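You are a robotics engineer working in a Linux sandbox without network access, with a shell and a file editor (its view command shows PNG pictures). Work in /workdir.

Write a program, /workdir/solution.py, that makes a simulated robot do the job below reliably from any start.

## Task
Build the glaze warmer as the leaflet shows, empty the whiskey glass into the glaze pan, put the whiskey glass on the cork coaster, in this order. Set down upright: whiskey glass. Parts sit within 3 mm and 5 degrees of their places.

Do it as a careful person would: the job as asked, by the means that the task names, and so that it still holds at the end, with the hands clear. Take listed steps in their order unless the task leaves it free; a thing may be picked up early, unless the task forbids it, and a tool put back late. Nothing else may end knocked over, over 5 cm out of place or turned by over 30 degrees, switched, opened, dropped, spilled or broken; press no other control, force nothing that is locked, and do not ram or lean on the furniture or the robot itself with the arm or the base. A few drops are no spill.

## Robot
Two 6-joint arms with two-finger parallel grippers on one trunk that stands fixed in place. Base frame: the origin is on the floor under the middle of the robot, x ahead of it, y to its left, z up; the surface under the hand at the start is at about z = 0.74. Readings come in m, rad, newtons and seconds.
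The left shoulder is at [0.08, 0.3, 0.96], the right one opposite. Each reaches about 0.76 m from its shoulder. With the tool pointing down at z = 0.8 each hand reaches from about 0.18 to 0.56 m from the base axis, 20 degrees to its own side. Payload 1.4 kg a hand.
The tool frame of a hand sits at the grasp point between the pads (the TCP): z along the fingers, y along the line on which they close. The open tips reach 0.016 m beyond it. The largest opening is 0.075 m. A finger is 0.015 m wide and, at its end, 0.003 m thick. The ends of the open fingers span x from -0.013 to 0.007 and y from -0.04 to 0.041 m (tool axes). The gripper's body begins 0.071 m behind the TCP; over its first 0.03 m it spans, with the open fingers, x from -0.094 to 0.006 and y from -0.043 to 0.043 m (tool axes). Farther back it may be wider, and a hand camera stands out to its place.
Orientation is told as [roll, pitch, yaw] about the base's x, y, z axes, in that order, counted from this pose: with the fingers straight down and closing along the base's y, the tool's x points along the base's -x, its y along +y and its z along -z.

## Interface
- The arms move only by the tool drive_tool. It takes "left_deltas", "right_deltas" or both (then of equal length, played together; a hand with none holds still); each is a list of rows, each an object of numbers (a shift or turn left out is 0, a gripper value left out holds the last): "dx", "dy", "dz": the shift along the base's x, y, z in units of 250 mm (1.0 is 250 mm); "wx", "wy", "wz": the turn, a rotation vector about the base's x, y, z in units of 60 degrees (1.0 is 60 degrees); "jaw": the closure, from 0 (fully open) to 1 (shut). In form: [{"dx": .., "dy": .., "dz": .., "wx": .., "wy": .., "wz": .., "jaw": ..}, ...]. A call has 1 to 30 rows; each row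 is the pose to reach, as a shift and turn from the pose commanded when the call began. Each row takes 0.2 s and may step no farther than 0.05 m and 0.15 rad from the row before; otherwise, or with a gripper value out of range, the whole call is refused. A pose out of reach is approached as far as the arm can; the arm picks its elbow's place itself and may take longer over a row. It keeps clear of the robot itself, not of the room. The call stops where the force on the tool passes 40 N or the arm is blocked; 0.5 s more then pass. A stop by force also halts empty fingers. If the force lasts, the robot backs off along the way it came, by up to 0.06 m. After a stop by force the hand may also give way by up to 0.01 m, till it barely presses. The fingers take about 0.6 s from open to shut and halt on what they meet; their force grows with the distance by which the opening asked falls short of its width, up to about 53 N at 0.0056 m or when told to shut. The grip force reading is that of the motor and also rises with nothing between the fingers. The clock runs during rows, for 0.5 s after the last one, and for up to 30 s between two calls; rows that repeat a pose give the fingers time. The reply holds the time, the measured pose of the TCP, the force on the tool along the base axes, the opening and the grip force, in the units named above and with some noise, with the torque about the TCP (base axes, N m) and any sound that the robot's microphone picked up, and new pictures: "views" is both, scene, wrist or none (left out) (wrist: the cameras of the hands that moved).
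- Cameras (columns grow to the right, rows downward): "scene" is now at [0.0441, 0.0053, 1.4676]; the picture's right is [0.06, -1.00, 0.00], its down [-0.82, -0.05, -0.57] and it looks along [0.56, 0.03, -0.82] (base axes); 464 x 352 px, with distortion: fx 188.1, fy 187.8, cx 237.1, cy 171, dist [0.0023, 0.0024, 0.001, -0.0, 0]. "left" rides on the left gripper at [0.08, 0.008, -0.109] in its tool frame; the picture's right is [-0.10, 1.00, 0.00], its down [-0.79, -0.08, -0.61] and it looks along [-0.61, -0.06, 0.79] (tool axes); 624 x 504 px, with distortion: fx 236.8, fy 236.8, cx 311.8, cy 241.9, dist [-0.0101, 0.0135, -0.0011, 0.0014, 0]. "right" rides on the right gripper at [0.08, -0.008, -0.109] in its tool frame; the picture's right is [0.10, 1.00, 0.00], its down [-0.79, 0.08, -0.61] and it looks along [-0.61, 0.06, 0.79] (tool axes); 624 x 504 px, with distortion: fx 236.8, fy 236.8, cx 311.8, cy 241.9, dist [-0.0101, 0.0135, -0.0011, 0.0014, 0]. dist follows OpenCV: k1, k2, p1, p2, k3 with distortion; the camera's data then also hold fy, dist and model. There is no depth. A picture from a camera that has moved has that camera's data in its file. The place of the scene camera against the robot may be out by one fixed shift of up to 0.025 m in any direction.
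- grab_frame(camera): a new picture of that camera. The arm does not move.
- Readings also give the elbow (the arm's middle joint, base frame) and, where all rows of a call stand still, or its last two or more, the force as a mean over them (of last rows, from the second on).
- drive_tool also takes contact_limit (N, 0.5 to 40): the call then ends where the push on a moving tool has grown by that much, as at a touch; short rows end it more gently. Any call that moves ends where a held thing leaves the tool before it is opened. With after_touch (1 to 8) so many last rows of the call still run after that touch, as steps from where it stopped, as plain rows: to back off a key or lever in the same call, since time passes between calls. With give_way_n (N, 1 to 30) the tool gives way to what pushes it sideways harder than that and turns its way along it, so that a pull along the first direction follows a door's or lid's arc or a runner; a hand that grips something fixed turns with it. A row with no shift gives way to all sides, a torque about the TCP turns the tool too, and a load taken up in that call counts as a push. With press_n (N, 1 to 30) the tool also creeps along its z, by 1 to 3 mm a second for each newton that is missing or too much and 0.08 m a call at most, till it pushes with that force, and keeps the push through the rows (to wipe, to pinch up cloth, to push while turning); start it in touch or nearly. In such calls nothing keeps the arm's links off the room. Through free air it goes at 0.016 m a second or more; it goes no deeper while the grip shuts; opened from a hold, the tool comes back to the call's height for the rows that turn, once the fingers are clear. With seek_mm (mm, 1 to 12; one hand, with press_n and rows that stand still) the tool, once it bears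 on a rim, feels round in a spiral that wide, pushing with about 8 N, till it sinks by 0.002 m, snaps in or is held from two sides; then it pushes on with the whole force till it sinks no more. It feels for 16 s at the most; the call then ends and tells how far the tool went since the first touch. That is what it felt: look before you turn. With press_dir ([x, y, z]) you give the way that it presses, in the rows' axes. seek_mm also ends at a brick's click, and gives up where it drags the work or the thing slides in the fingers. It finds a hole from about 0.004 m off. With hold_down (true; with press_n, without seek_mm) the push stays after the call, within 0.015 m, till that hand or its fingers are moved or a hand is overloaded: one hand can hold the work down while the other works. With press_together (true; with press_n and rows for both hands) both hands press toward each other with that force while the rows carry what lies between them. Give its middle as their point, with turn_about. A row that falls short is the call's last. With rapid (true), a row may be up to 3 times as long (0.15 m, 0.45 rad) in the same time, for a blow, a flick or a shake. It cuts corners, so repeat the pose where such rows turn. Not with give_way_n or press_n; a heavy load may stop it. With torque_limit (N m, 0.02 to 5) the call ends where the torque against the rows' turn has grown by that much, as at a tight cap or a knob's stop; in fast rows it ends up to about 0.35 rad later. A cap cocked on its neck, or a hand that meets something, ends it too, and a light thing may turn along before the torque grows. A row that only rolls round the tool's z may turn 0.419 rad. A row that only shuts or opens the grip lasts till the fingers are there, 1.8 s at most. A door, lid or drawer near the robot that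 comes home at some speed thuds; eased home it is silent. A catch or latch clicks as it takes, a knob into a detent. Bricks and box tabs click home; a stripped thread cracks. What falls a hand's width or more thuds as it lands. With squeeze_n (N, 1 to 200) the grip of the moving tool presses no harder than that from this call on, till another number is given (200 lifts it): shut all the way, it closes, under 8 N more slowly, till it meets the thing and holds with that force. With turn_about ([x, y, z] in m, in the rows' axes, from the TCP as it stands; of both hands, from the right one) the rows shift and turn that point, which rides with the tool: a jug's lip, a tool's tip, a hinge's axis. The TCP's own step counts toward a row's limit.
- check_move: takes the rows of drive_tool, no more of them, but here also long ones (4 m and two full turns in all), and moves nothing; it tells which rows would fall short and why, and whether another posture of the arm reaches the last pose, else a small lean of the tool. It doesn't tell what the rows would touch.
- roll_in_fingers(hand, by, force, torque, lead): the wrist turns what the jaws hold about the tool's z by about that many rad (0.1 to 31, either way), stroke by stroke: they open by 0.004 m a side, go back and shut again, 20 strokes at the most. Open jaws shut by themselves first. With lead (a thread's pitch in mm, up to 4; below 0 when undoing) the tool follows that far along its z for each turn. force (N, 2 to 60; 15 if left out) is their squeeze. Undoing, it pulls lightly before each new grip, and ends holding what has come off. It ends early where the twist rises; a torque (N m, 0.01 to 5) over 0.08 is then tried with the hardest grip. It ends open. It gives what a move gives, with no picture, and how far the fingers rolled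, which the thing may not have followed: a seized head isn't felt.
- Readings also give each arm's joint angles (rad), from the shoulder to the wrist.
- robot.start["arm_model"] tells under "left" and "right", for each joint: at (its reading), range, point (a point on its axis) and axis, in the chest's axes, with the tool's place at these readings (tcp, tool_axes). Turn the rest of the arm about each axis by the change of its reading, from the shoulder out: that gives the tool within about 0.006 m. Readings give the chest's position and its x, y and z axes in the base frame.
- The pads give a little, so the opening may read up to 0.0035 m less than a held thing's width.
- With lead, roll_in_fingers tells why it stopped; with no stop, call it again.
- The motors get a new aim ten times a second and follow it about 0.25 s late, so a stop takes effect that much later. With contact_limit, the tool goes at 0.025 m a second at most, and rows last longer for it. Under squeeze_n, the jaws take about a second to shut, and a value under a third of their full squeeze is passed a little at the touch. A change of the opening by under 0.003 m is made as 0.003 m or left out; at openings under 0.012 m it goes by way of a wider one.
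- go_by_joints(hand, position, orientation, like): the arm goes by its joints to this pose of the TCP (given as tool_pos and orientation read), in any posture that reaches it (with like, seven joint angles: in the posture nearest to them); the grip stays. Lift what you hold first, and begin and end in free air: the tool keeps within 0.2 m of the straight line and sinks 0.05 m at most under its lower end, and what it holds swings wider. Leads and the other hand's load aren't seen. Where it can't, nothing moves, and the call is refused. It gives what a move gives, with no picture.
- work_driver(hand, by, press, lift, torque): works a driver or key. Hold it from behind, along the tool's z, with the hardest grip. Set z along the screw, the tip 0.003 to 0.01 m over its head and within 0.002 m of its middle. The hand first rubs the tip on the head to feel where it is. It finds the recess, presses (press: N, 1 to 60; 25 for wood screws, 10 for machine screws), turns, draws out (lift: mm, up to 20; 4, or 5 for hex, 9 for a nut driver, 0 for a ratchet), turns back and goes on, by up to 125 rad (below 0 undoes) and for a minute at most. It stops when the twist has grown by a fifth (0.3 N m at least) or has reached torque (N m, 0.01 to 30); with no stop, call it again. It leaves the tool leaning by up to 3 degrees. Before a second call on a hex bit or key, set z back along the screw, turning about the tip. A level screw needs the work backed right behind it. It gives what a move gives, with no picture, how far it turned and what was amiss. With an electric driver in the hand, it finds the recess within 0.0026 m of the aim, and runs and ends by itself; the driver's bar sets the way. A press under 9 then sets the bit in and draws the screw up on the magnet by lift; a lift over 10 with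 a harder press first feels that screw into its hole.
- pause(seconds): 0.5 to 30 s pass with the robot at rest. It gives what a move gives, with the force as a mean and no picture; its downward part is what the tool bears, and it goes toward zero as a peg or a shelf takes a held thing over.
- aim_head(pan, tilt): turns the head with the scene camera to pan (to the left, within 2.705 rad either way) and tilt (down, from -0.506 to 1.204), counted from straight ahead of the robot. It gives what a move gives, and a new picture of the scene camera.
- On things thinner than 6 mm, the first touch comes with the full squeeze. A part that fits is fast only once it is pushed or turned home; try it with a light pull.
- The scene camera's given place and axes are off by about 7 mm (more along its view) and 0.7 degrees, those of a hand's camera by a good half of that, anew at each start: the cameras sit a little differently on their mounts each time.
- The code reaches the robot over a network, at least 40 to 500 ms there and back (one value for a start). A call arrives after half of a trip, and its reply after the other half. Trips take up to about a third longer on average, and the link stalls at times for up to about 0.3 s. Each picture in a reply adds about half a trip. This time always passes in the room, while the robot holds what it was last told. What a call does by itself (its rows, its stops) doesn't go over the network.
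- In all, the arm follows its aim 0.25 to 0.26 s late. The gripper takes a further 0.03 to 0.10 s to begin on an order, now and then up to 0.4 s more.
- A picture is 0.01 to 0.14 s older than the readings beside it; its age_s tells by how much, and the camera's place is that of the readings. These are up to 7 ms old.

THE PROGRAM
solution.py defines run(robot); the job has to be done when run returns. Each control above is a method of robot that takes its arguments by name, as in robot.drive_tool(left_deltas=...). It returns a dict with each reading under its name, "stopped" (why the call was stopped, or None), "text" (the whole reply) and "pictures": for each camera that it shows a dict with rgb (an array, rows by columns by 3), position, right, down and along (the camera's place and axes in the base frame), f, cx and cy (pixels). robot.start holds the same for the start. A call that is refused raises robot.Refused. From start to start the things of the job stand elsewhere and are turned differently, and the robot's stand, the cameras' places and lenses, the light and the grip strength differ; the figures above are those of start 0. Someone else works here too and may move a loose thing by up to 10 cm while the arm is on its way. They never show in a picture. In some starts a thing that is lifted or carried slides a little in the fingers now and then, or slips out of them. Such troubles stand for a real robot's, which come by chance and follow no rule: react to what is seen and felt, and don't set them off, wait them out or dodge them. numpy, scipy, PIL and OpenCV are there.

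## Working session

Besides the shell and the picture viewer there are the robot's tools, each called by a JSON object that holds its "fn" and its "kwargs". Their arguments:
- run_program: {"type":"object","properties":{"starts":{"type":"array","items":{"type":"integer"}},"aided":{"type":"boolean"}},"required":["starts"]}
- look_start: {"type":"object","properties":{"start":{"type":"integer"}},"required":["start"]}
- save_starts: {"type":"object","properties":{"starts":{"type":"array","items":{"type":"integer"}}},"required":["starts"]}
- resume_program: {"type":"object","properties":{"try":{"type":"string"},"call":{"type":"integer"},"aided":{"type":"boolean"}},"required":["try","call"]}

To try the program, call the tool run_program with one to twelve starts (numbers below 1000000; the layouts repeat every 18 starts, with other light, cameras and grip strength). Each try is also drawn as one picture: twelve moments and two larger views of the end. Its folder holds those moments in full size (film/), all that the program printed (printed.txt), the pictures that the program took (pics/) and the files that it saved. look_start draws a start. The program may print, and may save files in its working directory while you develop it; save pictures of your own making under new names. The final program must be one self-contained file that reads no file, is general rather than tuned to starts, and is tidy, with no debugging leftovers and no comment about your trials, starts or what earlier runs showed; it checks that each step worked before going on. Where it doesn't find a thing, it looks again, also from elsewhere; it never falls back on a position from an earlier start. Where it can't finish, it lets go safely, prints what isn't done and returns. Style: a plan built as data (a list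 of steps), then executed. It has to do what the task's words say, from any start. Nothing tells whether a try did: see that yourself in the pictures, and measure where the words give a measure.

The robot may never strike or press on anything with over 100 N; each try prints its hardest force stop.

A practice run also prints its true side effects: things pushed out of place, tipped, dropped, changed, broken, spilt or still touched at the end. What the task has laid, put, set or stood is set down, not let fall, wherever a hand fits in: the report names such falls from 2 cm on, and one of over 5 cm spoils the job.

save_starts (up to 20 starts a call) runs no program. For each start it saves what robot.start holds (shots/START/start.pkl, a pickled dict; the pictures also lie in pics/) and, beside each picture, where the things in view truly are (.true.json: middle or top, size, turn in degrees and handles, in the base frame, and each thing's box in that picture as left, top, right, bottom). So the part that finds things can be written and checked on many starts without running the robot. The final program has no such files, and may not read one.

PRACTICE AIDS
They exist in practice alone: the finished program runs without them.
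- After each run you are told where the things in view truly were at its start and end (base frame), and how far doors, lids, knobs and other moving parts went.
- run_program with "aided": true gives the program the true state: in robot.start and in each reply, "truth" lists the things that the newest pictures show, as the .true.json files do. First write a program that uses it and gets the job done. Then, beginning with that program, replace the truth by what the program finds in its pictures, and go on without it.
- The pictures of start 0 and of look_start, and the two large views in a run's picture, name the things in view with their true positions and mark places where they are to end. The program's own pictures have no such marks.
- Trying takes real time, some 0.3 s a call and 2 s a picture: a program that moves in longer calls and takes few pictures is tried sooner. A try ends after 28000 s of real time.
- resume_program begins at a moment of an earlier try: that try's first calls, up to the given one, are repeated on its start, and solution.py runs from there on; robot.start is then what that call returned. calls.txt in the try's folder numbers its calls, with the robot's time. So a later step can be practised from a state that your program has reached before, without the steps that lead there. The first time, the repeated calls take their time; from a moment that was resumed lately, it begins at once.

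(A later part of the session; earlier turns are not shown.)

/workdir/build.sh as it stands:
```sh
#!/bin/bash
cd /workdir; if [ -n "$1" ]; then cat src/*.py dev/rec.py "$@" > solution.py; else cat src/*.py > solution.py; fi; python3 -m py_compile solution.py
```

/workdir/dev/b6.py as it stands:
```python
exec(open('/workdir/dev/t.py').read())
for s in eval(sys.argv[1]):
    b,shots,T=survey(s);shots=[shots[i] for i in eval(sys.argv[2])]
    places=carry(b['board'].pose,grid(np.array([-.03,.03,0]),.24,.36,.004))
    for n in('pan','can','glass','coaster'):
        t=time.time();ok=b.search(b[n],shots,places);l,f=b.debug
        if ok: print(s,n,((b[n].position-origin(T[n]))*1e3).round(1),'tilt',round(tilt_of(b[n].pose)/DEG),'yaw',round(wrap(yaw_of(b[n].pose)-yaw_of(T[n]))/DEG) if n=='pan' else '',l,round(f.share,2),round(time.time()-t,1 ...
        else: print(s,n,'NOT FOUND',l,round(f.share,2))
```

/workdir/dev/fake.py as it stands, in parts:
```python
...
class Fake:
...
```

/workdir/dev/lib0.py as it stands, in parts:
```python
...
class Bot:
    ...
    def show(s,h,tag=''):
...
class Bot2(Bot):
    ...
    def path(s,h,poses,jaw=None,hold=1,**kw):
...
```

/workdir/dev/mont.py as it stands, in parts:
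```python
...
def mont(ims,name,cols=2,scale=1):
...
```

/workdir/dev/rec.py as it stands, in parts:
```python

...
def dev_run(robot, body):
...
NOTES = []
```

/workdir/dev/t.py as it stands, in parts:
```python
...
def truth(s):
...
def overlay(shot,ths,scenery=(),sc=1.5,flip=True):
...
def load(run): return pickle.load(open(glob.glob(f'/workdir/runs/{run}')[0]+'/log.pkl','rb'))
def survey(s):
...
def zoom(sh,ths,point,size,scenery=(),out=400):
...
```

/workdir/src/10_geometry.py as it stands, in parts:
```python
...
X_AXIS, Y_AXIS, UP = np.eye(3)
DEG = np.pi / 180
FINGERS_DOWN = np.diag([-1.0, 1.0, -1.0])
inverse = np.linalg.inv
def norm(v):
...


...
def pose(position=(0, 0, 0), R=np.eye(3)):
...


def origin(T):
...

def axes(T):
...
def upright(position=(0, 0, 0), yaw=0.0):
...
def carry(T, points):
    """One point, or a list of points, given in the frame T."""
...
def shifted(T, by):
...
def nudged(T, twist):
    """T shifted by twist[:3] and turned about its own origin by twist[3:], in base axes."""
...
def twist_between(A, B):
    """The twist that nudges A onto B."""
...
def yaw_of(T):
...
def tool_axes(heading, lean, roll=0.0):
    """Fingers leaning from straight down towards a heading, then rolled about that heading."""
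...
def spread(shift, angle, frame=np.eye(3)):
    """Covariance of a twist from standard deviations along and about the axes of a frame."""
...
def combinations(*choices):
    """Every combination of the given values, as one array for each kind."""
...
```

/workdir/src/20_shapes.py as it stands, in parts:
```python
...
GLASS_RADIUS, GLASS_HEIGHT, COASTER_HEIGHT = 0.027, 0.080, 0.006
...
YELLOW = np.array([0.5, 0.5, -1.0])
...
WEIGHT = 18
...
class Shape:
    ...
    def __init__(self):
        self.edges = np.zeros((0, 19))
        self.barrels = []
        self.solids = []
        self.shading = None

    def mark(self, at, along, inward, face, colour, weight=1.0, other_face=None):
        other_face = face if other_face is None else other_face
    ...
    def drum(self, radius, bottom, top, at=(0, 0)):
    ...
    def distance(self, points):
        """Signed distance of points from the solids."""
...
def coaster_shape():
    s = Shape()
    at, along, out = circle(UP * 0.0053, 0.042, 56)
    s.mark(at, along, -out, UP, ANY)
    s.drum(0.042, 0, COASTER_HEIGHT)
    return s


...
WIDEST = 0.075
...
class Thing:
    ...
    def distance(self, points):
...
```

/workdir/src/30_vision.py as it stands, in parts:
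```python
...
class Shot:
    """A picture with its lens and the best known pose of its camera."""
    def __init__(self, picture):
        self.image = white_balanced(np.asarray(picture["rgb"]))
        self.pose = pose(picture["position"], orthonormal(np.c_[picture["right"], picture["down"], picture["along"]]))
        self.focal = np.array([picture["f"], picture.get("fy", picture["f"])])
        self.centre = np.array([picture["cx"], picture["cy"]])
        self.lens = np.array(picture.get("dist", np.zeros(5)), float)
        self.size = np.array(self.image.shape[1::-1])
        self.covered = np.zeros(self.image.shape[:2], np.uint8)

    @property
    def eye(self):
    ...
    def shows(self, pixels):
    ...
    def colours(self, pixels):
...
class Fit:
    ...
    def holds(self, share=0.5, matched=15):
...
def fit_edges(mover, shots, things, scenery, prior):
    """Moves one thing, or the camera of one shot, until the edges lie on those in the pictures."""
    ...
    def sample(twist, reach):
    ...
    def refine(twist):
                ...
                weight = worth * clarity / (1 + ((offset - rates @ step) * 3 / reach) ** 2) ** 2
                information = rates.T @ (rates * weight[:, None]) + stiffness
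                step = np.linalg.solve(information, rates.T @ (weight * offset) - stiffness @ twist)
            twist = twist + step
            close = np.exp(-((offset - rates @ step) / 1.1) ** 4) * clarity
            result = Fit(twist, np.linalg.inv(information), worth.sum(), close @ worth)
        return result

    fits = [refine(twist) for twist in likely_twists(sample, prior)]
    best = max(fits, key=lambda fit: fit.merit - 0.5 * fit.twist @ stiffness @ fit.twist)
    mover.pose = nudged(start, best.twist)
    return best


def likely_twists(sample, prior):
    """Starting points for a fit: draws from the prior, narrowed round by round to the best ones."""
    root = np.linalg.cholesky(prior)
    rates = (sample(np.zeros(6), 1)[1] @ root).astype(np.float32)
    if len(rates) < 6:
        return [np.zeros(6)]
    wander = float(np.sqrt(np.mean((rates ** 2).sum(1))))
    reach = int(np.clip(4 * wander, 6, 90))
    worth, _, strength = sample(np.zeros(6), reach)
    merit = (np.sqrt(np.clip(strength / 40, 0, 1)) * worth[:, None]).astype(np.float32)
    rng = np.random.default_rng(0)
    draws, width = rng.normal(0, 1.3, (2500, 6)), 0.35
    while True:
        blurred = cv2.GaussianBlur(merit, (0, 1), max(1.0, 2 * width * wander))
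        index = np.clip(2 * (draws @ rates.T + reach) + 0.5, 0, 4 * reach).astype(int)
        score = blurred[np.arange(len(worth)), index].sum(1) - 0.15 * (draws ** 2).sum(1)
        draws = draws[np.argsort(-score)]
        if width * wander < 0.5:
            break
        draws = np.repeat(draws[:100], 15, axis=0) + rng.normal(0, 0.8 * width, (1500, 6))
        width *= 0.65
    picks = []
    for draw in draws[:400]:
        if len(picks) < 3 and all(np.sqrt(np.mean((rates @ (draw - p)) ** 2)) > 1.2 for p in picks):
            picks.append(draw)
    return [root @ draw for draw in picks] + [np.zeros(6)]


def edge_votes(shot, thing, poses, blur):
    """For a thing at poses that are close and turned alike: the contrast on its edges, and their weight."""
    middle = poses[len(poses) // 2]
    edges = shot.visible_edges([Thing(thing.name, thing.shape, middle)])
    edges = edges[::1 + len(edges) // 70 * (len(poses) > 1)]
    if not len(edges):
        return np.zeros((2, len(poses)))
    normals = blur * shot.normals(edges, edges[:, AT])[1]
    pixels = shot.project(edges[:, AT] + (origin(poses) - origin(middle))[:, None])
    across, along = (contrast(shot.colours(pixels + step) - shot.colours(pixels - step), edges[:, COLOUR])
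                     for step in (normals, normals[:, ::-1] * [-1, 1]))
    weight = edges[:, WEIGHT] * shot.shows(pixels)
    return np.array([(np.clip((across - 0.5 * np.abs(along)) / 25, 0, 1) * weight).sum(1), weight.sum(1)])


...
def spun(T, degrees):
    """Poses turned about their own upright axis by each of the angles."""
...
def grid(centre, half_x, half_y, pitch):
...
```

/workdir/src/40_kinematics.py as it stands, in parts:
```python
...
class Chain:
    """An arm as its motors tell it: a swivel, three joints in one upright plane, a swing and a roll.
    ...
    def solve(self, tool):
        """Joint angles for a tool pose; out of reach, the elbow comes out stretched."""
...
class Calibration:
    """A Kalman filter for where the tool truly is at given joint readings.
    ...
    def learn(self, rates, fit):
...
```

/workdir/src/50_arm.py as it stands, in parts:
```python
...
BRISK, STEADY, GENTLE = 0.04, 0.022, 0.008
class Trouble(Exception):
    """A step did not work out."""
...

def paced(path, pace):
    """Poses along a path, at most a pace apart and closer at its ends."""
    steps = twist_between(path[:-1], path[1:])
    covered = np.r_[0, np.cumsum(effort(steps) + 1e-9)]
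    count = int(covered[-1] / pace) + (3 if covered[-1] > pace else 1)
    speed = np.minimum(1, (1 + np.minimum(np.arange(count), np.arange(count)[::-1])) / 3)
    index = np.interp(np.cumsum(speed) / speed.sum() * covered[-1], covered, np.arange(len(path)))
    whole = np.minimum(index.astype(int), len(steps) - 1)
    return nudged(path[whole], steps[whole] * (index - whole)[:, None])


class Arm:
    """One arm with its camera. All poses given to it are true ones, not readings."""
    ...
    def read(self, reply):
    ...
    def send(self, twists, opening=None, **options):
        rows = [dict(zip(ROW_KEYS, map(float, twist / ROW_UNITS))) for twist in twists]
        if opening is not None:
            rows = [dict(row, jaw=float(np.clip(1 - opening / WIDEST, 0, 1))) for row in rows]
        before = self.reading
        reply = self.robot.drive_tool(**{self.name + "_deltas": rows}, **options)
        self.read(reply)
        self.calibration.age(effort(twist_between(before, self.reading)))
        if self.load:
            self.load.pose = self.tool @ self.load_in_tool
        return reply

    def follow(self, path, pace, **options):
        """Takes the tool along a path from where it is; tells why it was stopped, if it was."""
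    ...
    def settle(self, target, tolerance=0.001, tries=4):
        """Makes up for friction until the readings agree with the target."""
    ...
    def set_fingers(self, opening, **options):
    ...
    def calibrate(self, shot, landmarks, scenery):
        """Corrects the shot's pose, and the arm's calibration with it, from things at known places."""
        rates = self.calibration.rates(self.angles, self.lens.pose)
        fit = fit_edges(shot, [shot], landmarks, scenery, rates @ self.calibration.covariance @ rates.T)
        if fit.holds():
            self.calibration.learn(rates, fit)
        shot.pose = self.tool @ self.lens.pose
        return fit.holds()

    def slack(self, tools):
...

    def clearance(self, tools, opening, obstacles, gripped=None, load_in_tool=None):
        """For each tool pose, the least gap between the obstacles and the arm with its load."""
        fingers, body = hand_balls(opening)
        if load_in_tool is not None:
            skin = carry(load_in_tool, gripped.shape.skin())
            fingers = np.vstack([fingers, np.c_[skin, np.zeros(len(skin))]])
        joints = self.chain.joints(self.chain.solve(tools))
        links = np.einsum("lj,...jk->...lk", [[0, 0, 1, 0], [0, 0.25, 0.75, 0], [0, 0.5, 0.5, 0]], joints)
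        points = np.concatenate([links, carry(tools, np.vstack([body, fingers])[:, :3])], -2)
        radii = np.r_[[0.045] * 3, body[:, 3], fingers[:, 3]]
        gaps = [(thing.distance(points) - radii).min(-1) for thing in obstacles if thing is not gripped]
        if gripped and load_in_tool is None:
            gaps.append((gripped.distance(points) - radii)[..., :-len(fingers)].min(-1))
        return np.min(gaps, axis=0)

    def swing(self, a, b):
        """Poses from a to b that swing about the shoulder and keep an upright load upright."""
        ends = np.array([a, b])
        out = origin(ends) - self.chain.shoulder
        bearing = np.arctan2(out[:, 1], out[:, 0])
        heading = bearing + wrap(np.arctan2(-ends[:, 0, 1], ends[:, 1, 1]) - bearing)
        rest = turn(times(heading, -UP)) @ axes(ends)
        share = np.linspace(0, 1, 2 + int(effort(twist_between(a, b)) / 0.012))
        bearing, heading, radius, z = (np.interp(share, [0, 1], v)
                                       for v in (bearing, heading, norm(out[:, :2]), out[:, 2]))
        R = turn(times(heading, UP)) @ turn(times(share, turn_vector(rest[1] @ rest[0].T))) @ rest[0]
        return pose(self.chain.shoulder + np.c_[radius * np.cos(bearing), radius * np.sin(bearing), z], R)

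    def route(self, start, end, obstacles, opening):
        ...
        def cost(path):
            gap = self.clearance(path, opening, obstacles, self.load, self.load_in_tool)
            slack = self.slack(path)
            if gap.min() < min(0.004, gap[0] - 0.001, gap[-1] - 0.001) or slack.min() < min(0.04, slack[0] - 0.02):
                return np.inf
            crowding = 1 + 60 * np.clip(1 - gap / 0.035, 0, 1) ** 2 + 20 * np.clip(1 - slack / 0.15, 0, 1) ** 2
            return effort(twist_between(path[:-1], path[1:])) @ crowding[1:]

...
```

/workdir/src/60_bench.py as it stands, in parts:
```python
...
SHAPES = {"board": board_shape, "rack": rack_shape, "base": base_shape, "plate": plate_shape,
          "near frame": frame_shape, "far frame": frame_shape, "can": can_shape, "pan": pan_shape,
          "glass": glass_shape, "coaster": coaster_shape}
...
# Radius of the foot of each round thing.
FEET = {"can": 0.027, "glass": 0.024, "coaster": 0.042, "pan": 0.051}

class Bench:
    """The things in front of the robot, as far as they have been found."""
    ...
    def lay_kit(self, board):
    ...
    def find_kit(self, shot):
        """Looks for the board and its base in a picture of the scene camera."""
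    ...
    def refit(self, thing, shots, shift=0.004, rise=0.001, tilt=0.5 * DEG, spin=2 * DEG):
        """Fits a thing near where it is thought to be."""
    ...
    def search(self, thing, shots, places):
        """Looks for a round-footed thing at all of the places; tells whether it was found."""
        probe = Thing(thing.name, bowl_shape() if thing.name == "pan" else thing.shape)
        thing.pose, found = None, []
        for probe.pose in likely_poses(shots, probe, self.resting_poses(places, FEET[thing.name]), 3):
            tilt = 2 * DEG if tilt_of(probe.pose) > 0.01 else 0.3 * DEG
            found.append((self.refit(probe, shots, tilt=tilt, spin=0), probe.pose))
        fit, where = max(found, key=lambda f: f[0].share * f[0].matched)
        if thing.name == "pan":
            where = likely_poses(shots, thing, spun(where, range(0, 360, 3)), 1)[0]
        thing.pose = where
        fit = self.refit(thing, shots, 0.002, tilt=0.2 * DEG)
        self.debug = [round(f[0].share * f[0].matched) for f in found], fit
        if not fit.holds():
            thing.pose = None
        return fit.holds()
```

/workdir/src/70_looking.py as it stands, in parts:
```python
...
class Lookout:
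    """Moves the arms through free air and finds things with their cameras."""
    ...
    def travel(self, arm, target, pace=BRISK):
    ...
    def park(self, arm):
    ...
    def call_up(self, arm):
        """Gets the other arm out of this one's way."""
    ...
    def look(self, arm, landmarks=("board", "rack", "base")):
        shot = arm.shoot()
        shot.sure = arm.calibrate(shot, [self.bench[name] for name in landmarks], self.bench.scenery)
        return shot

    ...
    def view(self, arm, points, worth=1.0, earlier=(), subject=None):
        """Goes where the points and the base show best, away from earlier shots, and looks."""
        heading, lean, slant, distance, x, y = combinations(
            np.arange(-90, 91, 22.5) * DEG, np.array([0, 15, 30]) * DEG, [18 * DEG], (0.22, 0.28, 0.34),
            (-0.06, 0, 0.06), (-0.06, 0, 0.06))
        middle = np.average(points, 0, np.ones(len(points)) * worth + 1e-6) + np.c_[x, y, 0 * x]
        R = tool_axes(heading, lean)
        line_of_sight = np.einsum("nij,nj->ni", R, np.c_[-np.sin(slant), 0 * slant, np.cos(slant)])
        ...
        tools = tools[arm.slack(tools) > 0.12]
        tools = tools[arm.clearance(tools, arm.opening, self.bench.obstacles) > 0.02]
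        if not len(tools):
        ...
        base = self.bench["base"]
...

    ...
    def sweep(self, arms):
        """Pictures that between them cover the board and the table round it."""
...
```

```bash
cd /workdir; export OMP_NUM_THREADS=1 OPENBLAS_NUM_THREADS=1; python3 - <<'E'
p='/workdir/src/30_vision.py';s=open(p).read()
s=s.replace('''    weight = edges[:, WEIGHT] * shot.shows(pixels)
    return np.array([(np.clip((across - 0.5 * np.abs(along)) / 25, 0, 1) * weight).sum(1), weight.sum(1)])
''','''    votes, weight = np.clip((across - 0.5 * np.abs(along)) / 25, 0, 1), edges[:, WEIGHT] * shot.shows(pixels)
    if thing.shape.tint is not None:
        inside = shot.colours(pixels + 2 * normals)
        votes *= np.clip(inside @ thing.shape.tint / (0.1 * inside.sum(-1) + 5), 0, 1)
    return np.array([(votes * weight).sum(1), weight.sum(1)])
''')
open(p,'w').write(s)
p='/workdir/src/20_shapes.py';s=open(p).read()
s=s.replace('''        self.shading = None
''','''        self.shading = None
        self.tint = None
''')
s=s.replace('''    s.drum(0.042, 0, COASTER_HEIGHT)
''','''    s.drum(0.042, 0, COASTER_HEIGHT)
    s.tint = YELLOW
''')
open(p,'w').write(s)
E
sed -i "s/for n in('pan','can','glass','coaster')/for n in eval(sys.argv[3])/" dev/b6.py
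python3 dev/b6.py "[0,1,3,6,7,8]" "[0,1,2,3,4]" "['coaster']"> /tmp/a.txt & python3 dev/b6.py "[9,11,12,14,16,17]" "[0,1,2,3,4]" "['coaster']" >/tmp/b.txt; wait; cat /tmp/a.txt /tmp/b.txt | grep -v ' can \[\| glass \['
cat > dev/b4.py <<'E'
exec(open('/workdir/dev/t.py').read())
ims=[]
for s in (8,11):
    b,shots,T=survey(s);b['coaster'].pose=T['coaster']
    ims+=[zoom(sh,[b['coaster']],origin(T['coaster']),.14) for sh in shots[:3]]
mont(ims,'v/m.png',3,1)
E
python3 dev/b4.py
```

```text
0 coaster [0.2 0.4 0.5] tilt 0 yaw  [121, 45, 40] 0.82 2.6
1 coaster [-0.3 -0.2  0.5] tilt 0 yaw  [115, 53, 46] 0.88 2.3
3 coaster [-0.1 -0.5 -0.1] tilt 0 yaw  [78, 34, 39] 0.85 2.1
6 coaster [-0.7 -1.8  0.2] tilt 0 yaw  [109, 58, 55] 0.77 2.1
7 coaster [-0.  -1.1 -0.9] tilt 0 yaw  [93, 44, 52] 0.76 2.3
8 coaster [-0.9 -2.5 11.7] tilt 15 yaw  [98, 38, 37] 0.85 2.4
9 coaster [-0.1 -0.7  0.2] tilt 0 yaw  [93, 51, 52] 0.83 2.6
11 coaster [ 0.3 -1.6  1.4] tilt 0 yaw  [52, 39, 23] 0.66 2.0
12 coaster [-0.1 -0.4  0.8] tilt 0 yaw  [121, 40, 44] 0.9 2.2
14 coaster [ 0.  -1.   0.5] tilt 0 yaw  [112, 48, 54] 0.79 2.2
16 coaster [-0.1 -0.6 -0. ] tilt 0 yaw  [108, 32, 31] 0.83 2.2
17 coaster [ 1.  -0.5  0.1] tilt 0 yaw  [126, 49, 46] 0.85 2.3
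```

View /workdir/v/m.png

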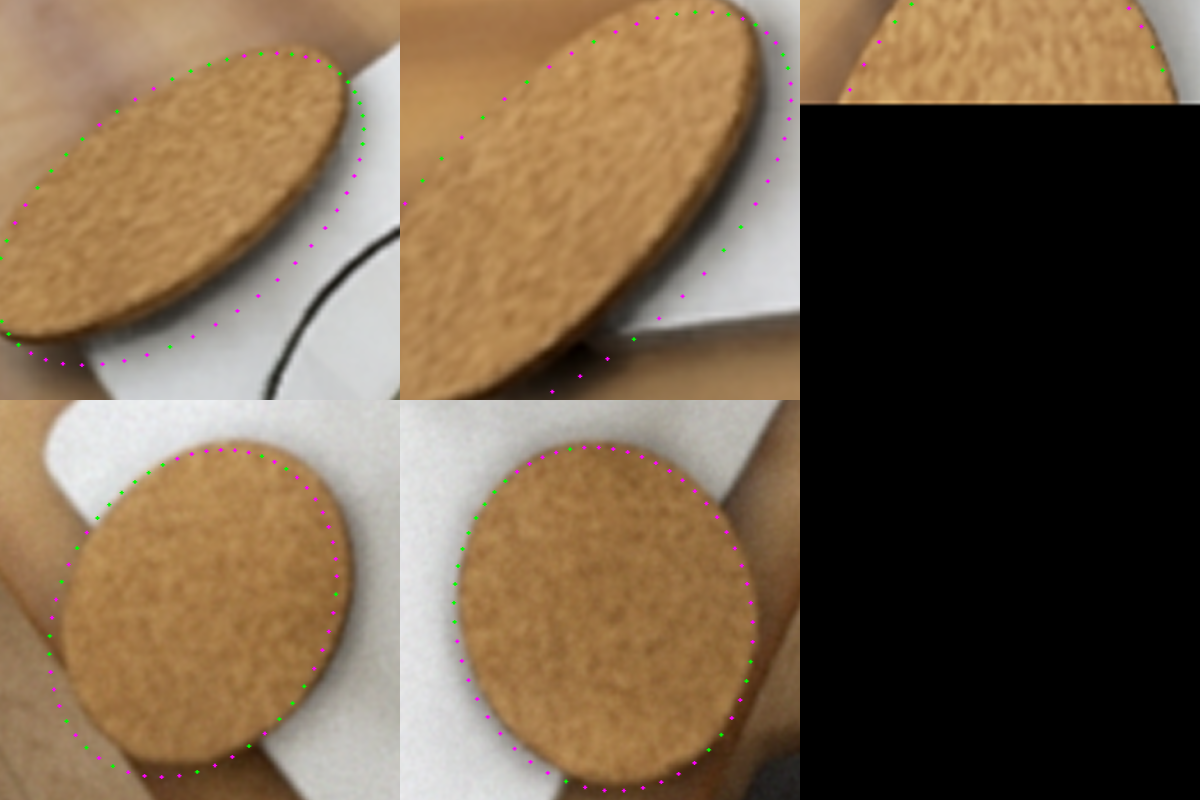

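```bash
cd /workdir; export OMP_NUM_THREADS=1 OPENBLAS_NUM_THREADS=1; cat > dev/b3.py <<'E'
exec(open('/workdir/dev/t.py').read())
ims=[]
for s in eval(sys.argv[1]):
    b,shots,T=survey(s)
    for n in('can','glass','coaster','pan'): b[n].pose=T[n]
    ims+=[overlay(shots[i],b.scenery,b.scenery,1.5)[230:] for i in eval(sys.argv[2])]
mont(ims,'v/m.png',2,1)
E
python3 dev/b3.py "[11]" "[0,1]"
```

```text
(no output)
```

View /workdir/v/m.png

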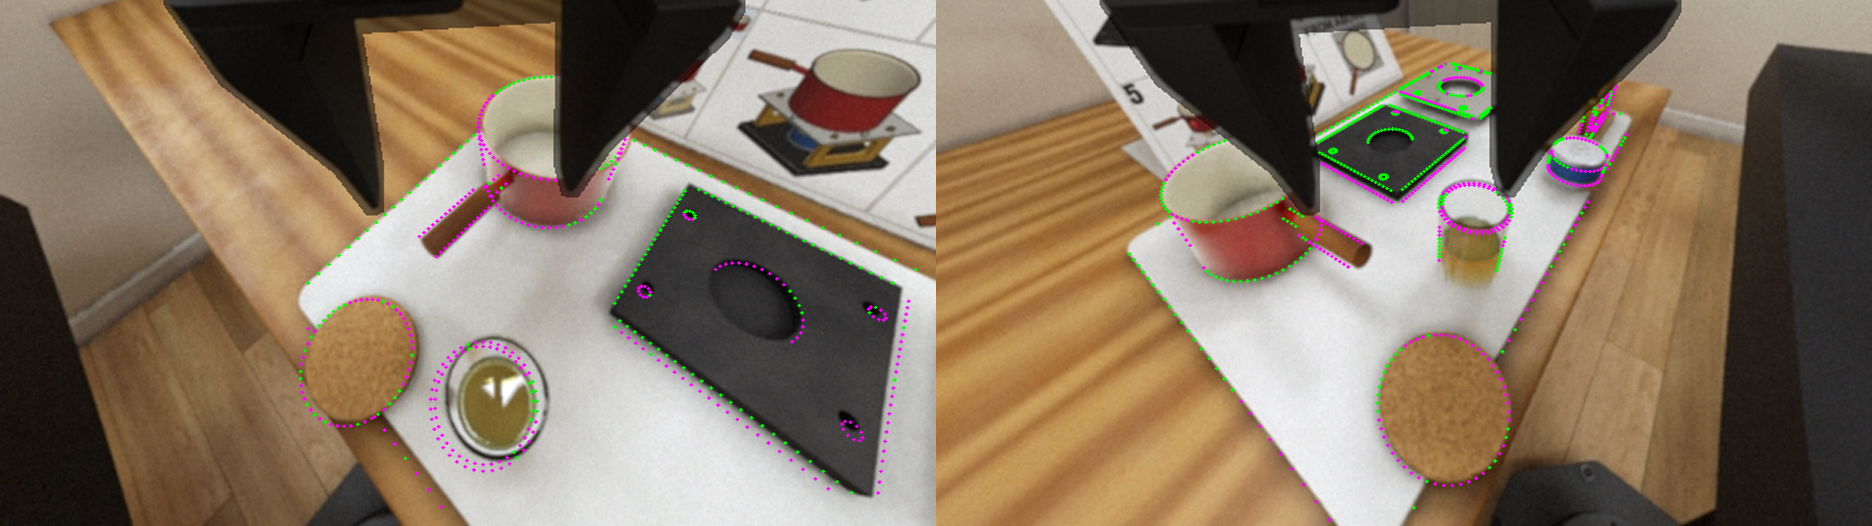

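```bash
cd /workdir; export OMP_NUM_THREADS=1 OPENBLAS_NUM_THREADS=1; cat > dev/b7.py <<'E'
exec(open('/workdir/dev/t.py').read())
import os
G=pickle.load(open('v/gold.pkl','rb')) if os.path.exists('v/gold.pkl') else {}
rng=np.random.default_rng(5);bad=0;n=0;t0=time.time();shares=[]
for s in eval(sys.argv[1]):
    b,shots,T=survey(s);st=load(f'008_start{s}')[0][0][2]
    for i,sh in enumerate(shots):
        if (s,i) not in G:
            for k in('can','glass'): b[k].pose=T[k]
            for _ in range(3): fit_edges(sh,[sh],b.scenery,b.scenery,spread(.005,.02))
            G[s,i]=sh.pose
            for k in('can','glass'): b[k].pose=None
        h='left' if i<3 else 'right';c=Chain(st['arm_model'][h],np.array(st['chest position']));cal=Calibration(c)
        p=Shot(st['pictures'][h]);R=pose(st[h+'_tool_pos'],Rotation.from_euler('xyz',st[h+'_orientation']).as_matrix()@FINGERS_DOWN);m=inverse(R)@p.pose
        J=cal.rates(c.solve(G[s,i]@inverse(m)),m);P=J@cal.covariance@J.T
        for k in range(4):
            sh.pose=nudged(G[s,i],rng.multivariate_normal(np.zeros(6),P*1.2))
            f=fit_edges(sh,[sh],[b[x] for x in eval(sys.argv[2])],b.scenery,P)
            pts=b['base'].position+np.array([[0,0,0],[-.15,0,.08],[0,.15,.05],[0,-.15,.05]])
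            e=norm(carry(sh.pose@inverse(G[s,i]),pts)-pts).max()*1e3;n+=1
            if e>3: bad+=1;print(s,i,round(e,1),round(f.share,2),round(f.in_view),end=' | ')
            else: shares.append(f.share)
print('\nbad',bad,'of',n,'time',round((time.time()-t0)/n,2),np.percentile(shares,[0,5,50,95]))
pickle.dump(G,open('v/gold.pkl','wb'))
E
python3 dev/b7.py "[0,1,3,6,7,8,9,11,12,14,16,17]" "['board','rack','base']"
python3 - <<'E'
p='/workdir/src/30_vision.py';s=open(p).read()
a=s.index("    fits = [refine(twist)");b=s.index("    rng = np.random.default_rng(0)")
s=s[:a]+'''    def merit(fit):
        return fit.merit - 0.5 * fit.twist @ stiffness @ fit.twist

    best, root = refine(np.zeros(6)), np.linalg.cholesky(prior)
    wander = np.sqrt(np.sum((sample(np.zeros(6), 1)[1] @ root) ** 2) / max(len(sample(np.zeros(6), 1)[0]), 1))
    centre = np.zeros(6)
    while True:
        best = max([best] + [refine(twist) for twist in likely_twists(sample, centre, root)], key=merit)
        centre, root, wander = best.twist, root / 2, wander / 2
        if wander < 3:
            break
    mover.pose = nudged(start, best.twist)
    return best


def likely_twists(sample, centre, root):
    """Starting points for a fit: draws round a twist, narrowed round by round to the best ones."""
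    rates = (sample(centre, 1)[1] @ root).astype(np.float32)
    if len(rates) < 6:
        return []
    wander = float(np.sqrt(np.mean((rates ** 2).sum(1))))
    reach = int(np.clip(4 * wander, 6, 90))
    worth, _, strength = sample(centre, reach)
    merit = (np.sqrt(np.clip(strength / 40, 0, 1)) * worth[:, None]).astype(np.float32)
'''+s[b:]
s=s.replace("return [root @ draw for draw in picks] + [np.zeros(6)]","return [centre + root @ draw for draw in picks]")
open(p,'w').write(s)
E
python3 dev/b7.py "[0,1,3,6,7,8,9,11,12,14,16,17]" "['board','rack','base']" & python3 dev/b7.py "[0,1,3,6,7,8,9,11,12,14,16,17]" "['board','rack','base','plate','near frame','far frame']" > /tmp/b.txt; wait; cat /tmp/b.txt
```

```text
0 1 15.1 0.63 218 | 1 3 5.9 0.79 248 | 3 3 8.5 0.57 205 | 8 5 12.8 0.56 223 | 14 2 3.7 0.8 160 | 14 2 6.0 0.79 159 | 14 5 4.7 0.77 202 | 
bad 7 of 288 time 0.26 [0.721  0.8203 0.8885 0.9744]
14 2 3.7 0.8 160 | 14 2 6.0 0.79 159 | 
bad 2 of 288 time 0.24 [0.721  0.821  0.8885 0.9745]
8 2 3.1 0.78 416 | 11 0 47.6 0.34 262 | 11 0 46.1 0.34 262 | 
bad 3 of 288 time 0.47 [0.6761 0.7257 0.8114 0.9098]
```

```bash
cd /workdir; export OMP_NUM_THREADS=1 OPENBLAS_NUM_THREADS=1; python3 - <<'E'
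p='/workdir/src/30_vision.py';s=open(p).read()
a=s.index("    def merit(fit):");b=s.index("    mover.pose = nudged(start, best.twist)")
s=s[:a]+'''    best, root = refine(np.zeros(6)), np.linalg.cholesky(prior)
    for scale in (1, 0.5, 0.25):
        twists, wander = likely_twists(sample, best.twist * (scale < 1), scale * root)
        best = max([best, *map(refine, twists)], key=lambda fit: fit.merit - 0.5 * fit.twist @ stiffness @ fit.twist)
        if wander < 6:
            break
'''+s[b:]
s=s.replace('''    """Starting points for a fit: draws round a twist, narrowed round by round to the best ones."""''','''    """Starting points for a fit, from draws round a twist, and how many pixels those draws wander."""''')
s=s.replace("        return []\n    wander","        return [], 0\n    wander").replace("return [centre + root @ draw for draw in picks]","return [centre + root @ draw for draw in picks], wander")
open(p,'w').write(s)

p='/workdir/src/50_arm.py';s=open(p).read()
s=s.replace('''        if fit.holds():
            self.calibration.learn(rates, fit)
        shot.pose = self.tool @ self.lens.pose
        return fit.holds()
''','''        shot.sure = fit.holds(0.62)
        if shot.sure:
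            self.calibration.learn(rates, fit)
        shot.pose = self.tool @ self.lens.pose
        self.place_load()
''')
s=s.replace('''        if self.load:
            self.load.pose = self.tool @ self.load_in_tool
        return reply
''','''        self.place_load()
        return reply

    def place_load(self):
        if self.load:
            self.load.pose = self.tool @ self.load_in_tool

    def hold(self, thing):
        self.load, self.load_in_tool = thing, inverse(self.tool) @ thing.pose if thing else None
''')
s=s.replace('''    def clearance(self, tools, opening, obstacles, gripped=None, load_in_tool=None):
        """For each tool pose, the least gap between the obstacles and the arm with its load."""
''','''    def gaps(self, tools, opening, obstacles, gripped=None, load_in_tool=None):
        """For each tool pose: how far each obstacle is from the arm, and from the fingers with their load."""
''')
a=s.index("        gaps = [(thing.distance(points)");b=s.index("    def swing(")
s=s[:a]+'''        gaps = []
        for thing in obstacles:
            body_gaps, finger_gaps = np.split(thing.distance(points) - radii, [-len(fingers)], axis=-1)
            gaps += [body_gaps.min(-1), finger_gaps.min(-1)] if thing is not gripped else []
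        if gripped and load_in_tool is None:
            gaps.append((gripped.distance(points) - radii)[..., :-len(fingers)].min(-1))
        return np.stack(gaps, -1)

'''+s[b:]
s=s.replace('''            gap = self.clearance(path, opening, obstacles, self.load, self.load_in_tool)
            slack = self.slack(path)
            if gap.min() < min(0.004, gap[0] - 0.001, gap[-1] - 0.001) or slack.min() < min(0.04, slack[0] - 0.02):
                return np.inf
            crowding = 1 + 60 * np.clip(1 - gap / 0.035, 0, 1) ** 2 + 20 * np.clip(1 - slack / 0.15, 0, 1) ** 2
''','''            gaps, slack = self.gaps(path, opening, obstacles, self.load, self.load_in_tool), self.slack(path)
            least = np.minimum(0.005, np.minimum(gaps[0], gaps[-1]) - 0.001)
            if (gaps < least).any() or slack.min() < min(0.04, slack[0] - 0.02, slack[-1] - 0.02):
                return np.inf
            crowding = 1 + 60 * shortfall(gaps, 0.035).sum(-1) + 20 * shortfall(slack, 0.15)
''')
s=s.replace('''def paced(path''','''def shortfall(value, wanted):
    return np.clip(1 - value / wanted, 0, None) ** 2


def paced(path''')
open(p,'w').write(s)

p='/workdir/src/70_looking.py';s=open(p).read()
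s=s.replace("shot.sure = arm.calibrate(","arm.calibrate(").replace("arm.clearance(tools, arm.opening, self.bench.obstacles) > 0.02","arm.gaps(tools, arm.opening, self.bench.obstacles).min(-1) > 0.02")
s=s.rstrip()+'''

    def survey(self):
        self.find_kit()
        right, left = self.arms
        for arm in self.arms:
            arm.follow([shifted(arm.tool, UP * 0.04)], BRISK)
        places, shots = carry(self.bench["board"].pose, grid(np.array([-0.03, 0.03, 0]), 0.24, 0.36, 0.004)), []
        for arms in ([left, left, left, right, right], [right, left, left]):
            shots += [shot for shot in self.sweep(arms) if shot.sure]
            lost = [name for name in FEET if self.bench[name].pose is None
                    and not self.bench.search(self.bench[name], shots, places)]
            if not lost:
                return
        raise Trouble("not found: " + ", ".join(lost))


'''
open(p,'w').write(s)
p='/workdir/src/60_bench.py';s=open(p).read()
s=s.replace('FEET = {"can": 0.027, "glass": 0.024, "coaster": 0.042, "pan": 0.051}','FEET = {"pan": 0.051, "can": 0.027, "glass": 0.024, "coaster": 0.042}')
s=s.replace("        self.debug = [round(f[0].share * f[0].matched) for f in found], fit\n","")
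open(p,'w').write(s)
p='/workdir/src/30_vision.py';s=open(p).read()
s=s.replace('''        self.covered = np.zeros(self.image.shape[:2], np.uint8)
''','''        self.covered = np.zeros(self.image.shape[:2], np.uint8)
        self.sure = False
''')
open(p,'w').write(s)
E
cat > src/75_grips.py <<'E'
# ------------------------------------------------------------------------------------------ grips

class Grips:
    """Tool poses in a thing's own frame that hold it alike, each with a cost."""

    def __init__(self, poses, costs, opening, width, squeeze):
        self.poses, self.costs, self.opening, self.width, self.squeeze = poses, costs, opening, width, squeeze


def can_grips():
    heading, lean = combinations(np.arange(0, 360, 10) * DEG, np.arange(10, 51, 5) * DEG)
    return [Grips(pose(UP * 0.031, tool_axes(heading, lean)), (lean - 0.5) ** 2, WIDEST, 0.056, 30)]


def frame_grips():
    """By the top bar."""
    heading, lean = combinations((0, np.pi), np.arange(0, 56, 5) * DEG)
    return [Grips(pose(UP * 0.051, tool_axes(heading, lean)), (lean - 0.5) ** 2, 0.030, 0.008, 200)]


def plate_grips():
    """Between its big hole and one edge."""
    side, way, lean = combinations(np.arange(4) * np.pi / 2, (1, -1), np.arange(0, 51, 5) * DEG)
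    poses = upright(yaw=side) @ pose((0.0535, 0, 0.004), tool_axes(way * np.pi / 2, lean))
    return [Grips(poses, (lean - 0.5) ** 2, 0.060, 0.039, 200)]


def pan_grips():
    """By the handle, or by the rim."""
    heading, lean, roll = combinations((0, np.pi), np.arange(0, 61, 5) * DEG, np.arange(-30, 31, 15) * DEG)
    handle = Grips(pose((0.102, 0, 0.067), tool_axes(heading, lean, roll)),
                   (lean - 0.7) ** 2 + 2 * roll ** 2, 0.050, 0.0176, 200)
    side, way, lean = combinations(np.arange(30, 331, 10) * DEG, (1, -1), np.arange(0, 56, 5) * DEG)
    rim = Grips(upright(yaw=side) @ pose((0.060, 0, 0.062), tool_axes(way * np.pi / 2, lean)),
                1 + (lean - 0.5) ** 2, 0.030, 0.003, 200)
    return [handle, rim]


def glass_grips():
    heading, lean = combinations(np.arange(0, 360, 10) * DEG, np.arange(40, 66, 5) * DEG)
    return [Grips(pose(UP * 0.056, tool_axes(heading, lean)), 0 * lean, WIDEST, 0.051, 25)]


GRIPS = {"can": can_grips, "near frame": frame_grips, "far frame": frame_grips, "plate": plate_grips,
         "pan": pan_grips, "glass": glass_grips}
APPROACH = 0.05


def awkwardness(arm, tools, opening, obstacles, thing, rise=APPROACH):
    """How badly each tool pose, reached from above, suits the arm: infinite where it is not possible."""
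    shape = tools.shape[:-2]
    _, first, back = np.unique(np.round(tools.reshape(-1, 16), 4) + 0.0, True, True, axis=0)
    tools = tools.reshape(-1, 4, 4)[first]
    slack = np.minimum(arm.slack(tools), arm.slack(shifted(tools, UP * rise)))
    cost, fine = np.full(len(tools), np.inf), slack > 0.05
    if fine.any():
        gaps = np.minimum(*(arm.gaps(shifted(tools[fine], UP * z), opening, obstacles, thing) for z in (0, rise)))
        cost[fine] = np.where(gaps.min(-1) > 0.001, 3 * shortfall(slack[fine], 0.3) + 3 * shortfall(gaps, 0.02).sum(-1),
                              np.inf)
    return cost[back.ravel()].reshape(shape)


class Transfer:
    """Which arm takes a thing how, and where it puts it."""

    def __init__(self, cost, arm, grips, grip, goal):
        self.cost, self.arm, self.grips, self.grip, self.goal = cost, arm, grips, grip, goal


def plan_transfer(arms, obstacles, thing, goals, surcharge=None):
    """The least awkward way to take a thing to one of the goals, or None."""
    others, best = [other for other in obstacles if other is not thing], None
    for arm, grips in itertools.product(arms, GRIPS[thing.name]()):
        picking = grips.costs + awkwardness(arm, thing.pose @ grips.poses, grips.opening, obstacles, thing)
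        poses, picking = grips.poses[picking < np.inf], picking[picking < np.inf]
        if not len(poses):
            continue
        costs = picking + awkwardness(arm, goals[:, None] @ poses, grips.opening, others, None, 0.04)
        costs += 0.1 * np.abs(yaw_of(goals @ inverse(thing.pose)))[:, None]
        if surcharge:
            costs += surcharge(arm, goals, poses)
        goal, grip = np.unravel_index(costs.argmin(), costs.shape)
        if costs.min() < (best.cost if best else np.inf):
            best = Transfer(costs.min(), arm, grips, poses[grip], goals[goal])
    return best


E
cat > dev/p1.py <<'E'
exec(open('/workdir/dev/t.py').read());exec(open('/workdir/dev/fake.py').read())
def hl(T):
    z=T[:3,2];return f"h{np.arctan2(-T[0,1],T[1,1])/DEG:.0f}/l{np.arccos(-z[2])/DEG:.0f}"
arms=Lookout(Fake(0)).arms
for s in range(18):
    b=Bench();T=truth(s);b.lay_kit(T['board'])
    for n in FEET: b[n].pose=T[n]
    B=b['base'].pose;out=[];t=time.time()
    for n,goals in (('can',spun(B@pose(UP*.007),range(0,360,10))),('near frame',spun(B@pose((0,.06,.017)),(0,180))),('far frame',spun(B@pose((0,-.06,.017)),(0,180))),('plate',spun(B@pose(UP*.079),(0,180))),('pan',spun(B@pose(UP*.083),[135])),('glass',spun(b['coaster'].pose@pose(UP*.006),range(0,360,10)))):
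        p=plan_transfer(arms,b.obstacles,b[n],goals)
        out.append(f"{n[:5]} {p.arm.name[0]} {p.cost:.1f} {hl(b[n].pose@p.grip)}>{hl(p.goal@p.grip).split('/')[0]}{' rim' if p.grips.width<.005 else ''}" if p else n+' NONE');b[n].pose=p.goal if p else goals[0]
    print(s,' | '.join(out),round(time.time()-t,1))
E
python3 dev/p1.py
```

```text
0 can r 1.5 h-0/l50>h-0 | near  l 0.4 h-90/l30>h-0 | far f r 0.4 h90/l40>h-0 | plate r 1.8 h90/l45>h90 | pan l 0.7 h-95/l10>h-45 | glass r 0.0 h60/l50>h60 0.3
1 can r 1.5 h-0/l50>h-0 | near  r 0.5 h-90/l40>h-0 | far f r 0.4 h-90/l40>h-0 | plate r 2.1 h-0/l35>h-0 | pan r 0.2 h0/l33>h-45 | glass r 0.0 h-0/l40>h-0 0.3
2 can r 1.5 h10/l50>h10 | near  r 1.3 h90/l40>h-0 | far f r 0.4 h90/l40>h-0 | plate r 2.1 h-0/l35>h-0 | pan l 0.1 h-0/l40>h-45 | glass r 0.0 h-0/l40>h-0 0.3
3 can l 1.5 h-40/l50>h-40 | near  r 0.5 h90/l40>h-0 | far f r 0.4 h90/l30>h-0 | plate r 2.1 h-0/l35>h-0 | pan l 1.4 h41/l50>h-95 rim | glass r 0.0 h10/l50>h10 0.3
4 can r 1.5 h60/l50>h30 | near  r 0.4 h90/l30>h-0 | far f r 0.4 h90/l40>h-0 | plate r 1.8 h90/l45>h90 | pan l 0.1 h-0/l30>h-45 | glass r 0.0 h70/l40>h70 0.3
5 can r 1.9 h120/l40>h80 | near  r 0.5 h90/l40>h-0 | far f r 0.4 h90/l40>h-0 | plate r 1.8 h90/l45>h90 | pan l 0.1 h-0/l40>h-45 | glass r 0.0 h40/l40>h40 0.3
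6 can r 1.5 h50/l50>h30 | near  r 0.4 h90/l35>h-0 | far f r 0.4 h90/l40>h-0 | plate r 1.8 h90/l45>h90 | pan l 0.1 h-80/l40>h-45 | glass l 0.0 h-90/l45>h-90 0.4
7 can r 1.5 h-0/l50>h-0 | near  r 0.6 h90/l35>h-0 | far f r 0.4 h90/l40>h-0 | plate r 1.8 h90/l45>h90 | pan l 0.1 h-89/l40>h-45 | glass r 0.0 h-0/l55>h-0 0.3
8 can l 1.5 h-60/l50>h-50 | near  r 0.4 h90/l30>h-0 | far f r 0.4 h90/l40>h-0 | plate r 1.8 h90/l45>h90 | pan l 0.1 h-0/l35>h-45 | glass r 0.0 h60/l40>h60 0.4
9 can r 1.9 h-20/l35>h-20 | near  r 0.5 h-90/l40>h-0 | far f r 0.4 h-90/l40>h-0 | plate r 2.1 h-0/l35>h-0 | pan NONE | glass r 0.0 h-0/l40>h-0 0.3
10 can r 1.5 h10/l50>h10 | near  l 1.3 h-90/l35>h-0 | far f r 0.4 h90/l45>h-0 | plate r 2.4 h90/l50>h90 | pan l 0.1 h-0/l40>h-45 | glass r 0.0 h30/l60>h30 0.3
11 can l 1.5 h-60/l50>h-50 | near  r 0.4 h90/l30>h-0 | far f r 0.4 h90/l40>h-0 | plate r 1.8 h90/l45>h90 | pan l 0.1 h-0/l40>h-45 | glass r 0.0 h70/l55>h70 0.3
12 can l 1.8 h-150/l45>h-50 | near  r 0.4 h-90/l30>h-0 | far f r 0.4 h-90/l30>h-0 | plate r 2.1 h-0/l35>h-0 | pan l 0.1 h-0/l30>h-45 | glass l 0.1 h-140/l50>h-120 0.3
13 can l 1.5 h-70/l50>h-50 | near  r 0.4 h90/l30>h-0 | far f r 0.4 h90/l40>h-0 | plate r 1.8 h90/l45>h90 | pan l 0.1 h-0/l30>h-45 | glass r 0.0 h70/l40>h70 0.3
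14 can l 1.5 h-60/l50>h-60 | near  l 0.4 h-90/l35>h-0 | far f r 0.4 h90/l40>h-0 | plate r 1.8 h90/l45>h90 | pan l 1.1 h-53/l35>h5 rim | glass r 0.0 h30/l55>h30 0.3
15 can l 1.7 h-90/l45>h-50 | near  l 0.5 h-90/l40>h-0 | far f r 0.4 h90/l45>h-0 | plate r 2.4 h90/l50>h90 | pan l 0.1 h-0/l40>h-45 | glass r 0.0 h10/l60>h10 0.3
16 can l 1.6 h-50/l45>h-50 | near  r 1.3 h90/l35>h-0 | far f r 0.4 h90/l40>h-0 | plate r 1.8 h90/l45>h90 | pan l 0.1 h-75/l40>h-45 | glass r 0.0 h10/l50>h10 0.3
17 can l 1.8 h-110/l40>h-50 | near  l 0.4 h-90/l30>h-0 | far f r 0.4 h90/l40>h-0 | plate r 1.8 h90/l45>h90 | pan l 0.1 h-0/l40>h-45 | glass r 0.1 h90/l55>h110 0.4
```

```bash
cd /workdir; export OMP_NUM_THREADS=1 OPENBLAS_NUM_THREADS=1; python3 - <<'E'
p='/workdir/src/50_arm.py';s=open(p).read()
a=s.index("        gaps = []\n");b=s.index("    def swing(")
s=s[:a]+'''        gaps = []
        for thing in obstacles:
            body_gaps, finger_gaps = np.split(thing.distance(points) - radii, [-len(fingers)], axis=-1)
            gaps.append([body_gaps.min(-1) + (thing is gripped and load_in_tool is not None),
                         finger_gaps.min(-1) + (thing is gripped)])
        return np.moveaxis(gaps, -1, 0)

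'''+s[b:]
s=s.replace("60 * shortfall(gaps, 0.035).sum(-1)","60 * shortfall(gaps, 0.035).sum((1, 2))")
open(p,'w').write(s)
p='/workdir/src/70_looking.py';s=open(p).read()
s=s.replace("self.bench.obstacles).min(-1) > 0.02","self.bench.obstacles).min((1, 2)) > 0.02")
open(p,'w').write(s)
p='/workdir/src/75_grips.py';s=open(p).read()
s=s.replace('''        cost[fine] = np.where(gaps.min(-1) > 0.001, 3 * shortfall(slack[fine], 0.3) + 3 * shortfall(gaps, 0.02).sum(-1),
                              np.inf)
''','''        crowding = shortfall(slack[fine], 0.3) + shortfall(gaps, np.array([0.025, 0.01])).sum((1, 2))
        cost[fine] = np.where(gaps.min((1, 2)) > 0.001, 3 * crowding, np.inf)
''')
s=s.replace("(lean - 0.5) ** 2, WIDEST, 0.056, 30","4 * (lean - 0.55) ** 2, WIDEST, 0.056, 30")
open(p,'w').write(s)
E
cat > src/80_handling.py <<'E'
# --------------------------------------------------------------------------------------- handling

class Handler(Lookout):
    """Picks things up and sets them down."""

    def glide(self, arm, target, pace=GENTLE, tolerance=0.001):
        """A straight move of the tool that ends on its target."""
        stopped = arm.follow([target], pace)
        if stopped:
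            raise Trouble(f"the {arm.name} hand was stopped: {stopped}")
        arm.settle(target, tolerance)

    def take(self, thing, plan):
        arm, grips = plan.arm, plan.grips
        self.call_up(arm)
        self.travel(arm, shifted(thing.pose @ plan.grip, UP * APPROACH))
        arm.set_fingers(grips.opening)
        shot = self.look(arm)
        fit = self.bench.refit(thing, [shot], spin=2 * DEG * (thing.name not in ("can", "glass")))
        self.glide(arm, thing.pose @ plan.grip, STEADY)
        arm.set_fingers(0, squeeze_n=grips.squeeze)
        arm.hold(thing)
        arm.follow([shifted(arm.tool, UP * 0.04)], GENTLE)
        self.measure(arm)

    def measure(self, arm):
        """Looks how the load sits in the fingers."""
        shot, thing = self.look(arm), arm.load
        prior = spread([0.002, 0.001, 0.002], np.array([0.7, 2, 0.7]) * DEG, axes(arm.tool))
        fit = fit_edges(thing, [shot], [thing], self.bench.scenery, prior)
        if fit.holds():
            arm.hold(thing)
        arm.place_load()
        return fit.holds()


E
cat >> dev/rec.py <<'E'
DBG = open('dbg.txt', 'w')
def say(*a): print('[%d]' % R_.n, *a, file=DBG, flush=True)
def tw(t): return '(%s mm, %s deg)' % (' '.join('%.1f' % v for v in t[:3] * 1e3), ' '.join('%.1f' % v for v in t[3:] / DEG))
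_fit, _shoot = fit_edges, Arm.shoot
def shoot_(self):
    shot = _shoot(self); shot.call = R_.n; return shot
Arm.shoot = shoot_
def fit_edges(mover, shots, things, scenery, prior):
    f = _fit(mover, shots, things, scenery, prior)
    if len(shots) == 1 and hasattr(shots[0], 'call'):
        say('  fit', getattr(mover, 'name', 'camera'), 'share %.2f of %.0f' % (f.share, f.in_view), tw(f.twist), 'sd', tw(np.sqrt(np.diag(f.covariance))))
        NOTES.append((shots[0].call, getattr(mover, 'name', 'camera'), shots[0].pose, np.packbits(shots[0].covered), {t.name: t.pose for t in [*scenery, *things]}, [t.name for t in things]))
    return f
def truth_of(name):
    for o in R_.last.get('truth', []):
        if name in o['name']: say('   truth', o['name'], o['centre'], o['yaw'], o['tilt'], o['foot_top_z'])
E
cat > dev/x2.py <<'E'
def seat(j, arm, goal, depth):
    thing = arm.load
    def aim(h): return shifted(goal, UP * h) @ inverse(arm.load_in_tool)
    def off(): return twist_between(goal, thing.pose)
    j.travel(arm, aim(depth + 0.03), STEADY)
    for h in (depth + 0.010, depth + 0.003):
        j.measure(arm); say('hover', tw(off()))
        arm.follow([aim(h)], GENTLE); say('moved', tw(off()))
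        for k in range(3):
            arm.follow([aim(h)], GENTLE); say(' settle', tw(off()))
    j.measure(arm); say('hover', tw(off()), arm.force)
    arm.settle(aim(h), 0.0006); say(' settle', tw(off()))
    arm.follow([aim(-0.002)], 0.003); say('down', tw(off()), arm.force)
    if off()[2] > 0.003:
        rep = arm.send(np.zeros((3, 6)), press_n=8, seek_mm=4, press_dir=[0, 0, -1]); say('seek', tw(off()), arm.force, rep['stopped'], [l for l in rep['text'].split('\n') if ':' not in l[:26]])
    j.measure(arm); say('seated', tw(off()), arm.force)
def body(robot):
    j = Handler(robot); j.survey(); b = j.bench; B = b['base'].pose
    for n, goals, depth in (('can', spun(B @ pose(UP * .007), range(0, 360, 10)), .010), ('far frame', spun(B @ pose((0, .06, .017)), (0, 180)), .009), ('near frame', spun(B @ pose((0, -.06, .017)), (0, 180)), .009), ('plate', spun(B @ pose(UP * .079), (0, 180)), .009), ('pan', spun(B @ pose(UP * .083), [135]), .009)):
        p = plan_transfer(j.arms, b.obstacles, b[n], goals); arm = p.arm
        say('=====', n, arm.name, p.cost)
        j.take(b[n], p); say('opening', arm.opening, R_.last[arm.name + '_grasp_force'], arm.force)
        seat(j, arm, p.goal, depth)
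        arm.set_fingers(p.grips.opening); arm.hold(None)
        arm.follow([shifted(arm.tool, UP * 0.05)], GENTLE)
        b.refit(b[n], [j.look(arm)]); say('left at', tw(twist_between(p.goal, b[n].pose))); truth_of(n.split()[-1]); truth_of('base')
    for a in j.arms: j.park(a)
def run(robot): dev_run(robot, body)
E
cat > dev/show.py <<'E'
# python3 dev/show.py RUN "[calls]" [zoomsize] : overlays of the last fit made at each call
exec(open('/workdir/dev/t.py').read())
L,N=load(sys.argv[1]);ims=[];calls=eval(sys.argv[2]);z=float(sys.argv[3]) if len(sys.argv)>3 else 0
for c in calls:
    rep=L[c][2];cam,p=list(rep['pictures'].items())[0];sh=Shot(p);ns=[n for n in N if n[0]==c]
    if not ns: im=np.ascontiguousarray(p['rgb'][::(1 if cam=='scene' else -1),::(1 if cam=='scene' else -1),::-1])
    else:
        _,mover,sh.pose,cov,P,names=ns[-1];sh.covered=np.unpackbits(cov)[:sh.covered.size].reshape(sh.covered.shape)
        th={k:Thing(k,SHAPES[k](),v) for k,v in P.items() if v is not None and k in SHAPES};sel=[th[k] for k in {*names,'base'} if k in th]
        im=zoom(sh,sel,th[mover if mover in th else 'base'].position+UP*.02,z,list(th.values()),out=600) if z else overlay(sh,sel,list(th.values()),1)
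    cv2.putText(im,str(c),(5,20),0,.6,(0,0,255),2);ims.append(im)
mont(ims,'/workdir/v/m.png',min(3,len(ims)),1)
E
python3 dev/p1.py | head -4; ./build.sh dev/x2.py
```

```text
0 can r 0.6 h20/l45>h20 | near  l 0.2 h-90/l30>h-0 | far f r 0.2 h90/l30>h-0 | plate r 0.8 h90/l45>h90 | pan l 0.7 h-95/l10>h-45 | glass r 0.0 h60/l50>h60 0.3
1 can r 0.6 h-0/l45>h-0 | near  r 0.2 h-90/l40>h-0 | far f r 0.2 h90/l30>h-0 | plate r 1.1 h-0/l35>h-0 | pan r 0.4 h0/l33>h-45 | glass r 0.0 h-0/l40>h-0 0.3
2 can r 0.6 h-0/l45>h-0 | near  r 1.4 h90/l40>h-0 | far f r 0.2 h90/l35>h-0 | plate r 1.1 h-0/l35>h-0 | pan l 0.1 h-0/l40>h-45 | glass r 0.0 h-0/l40>h-0 0.3
3 can l 0.7 h-50/l45>h-40 | near  r 0.2 h90/l45>h-0 | far f r 0.2 h90/l25>h-0 | plate r 0.8 h90/l45>h90 | pan l 1.5 h41/l50>h-95 rim | glass r 0.0 h10/l50>h10 0.5
```

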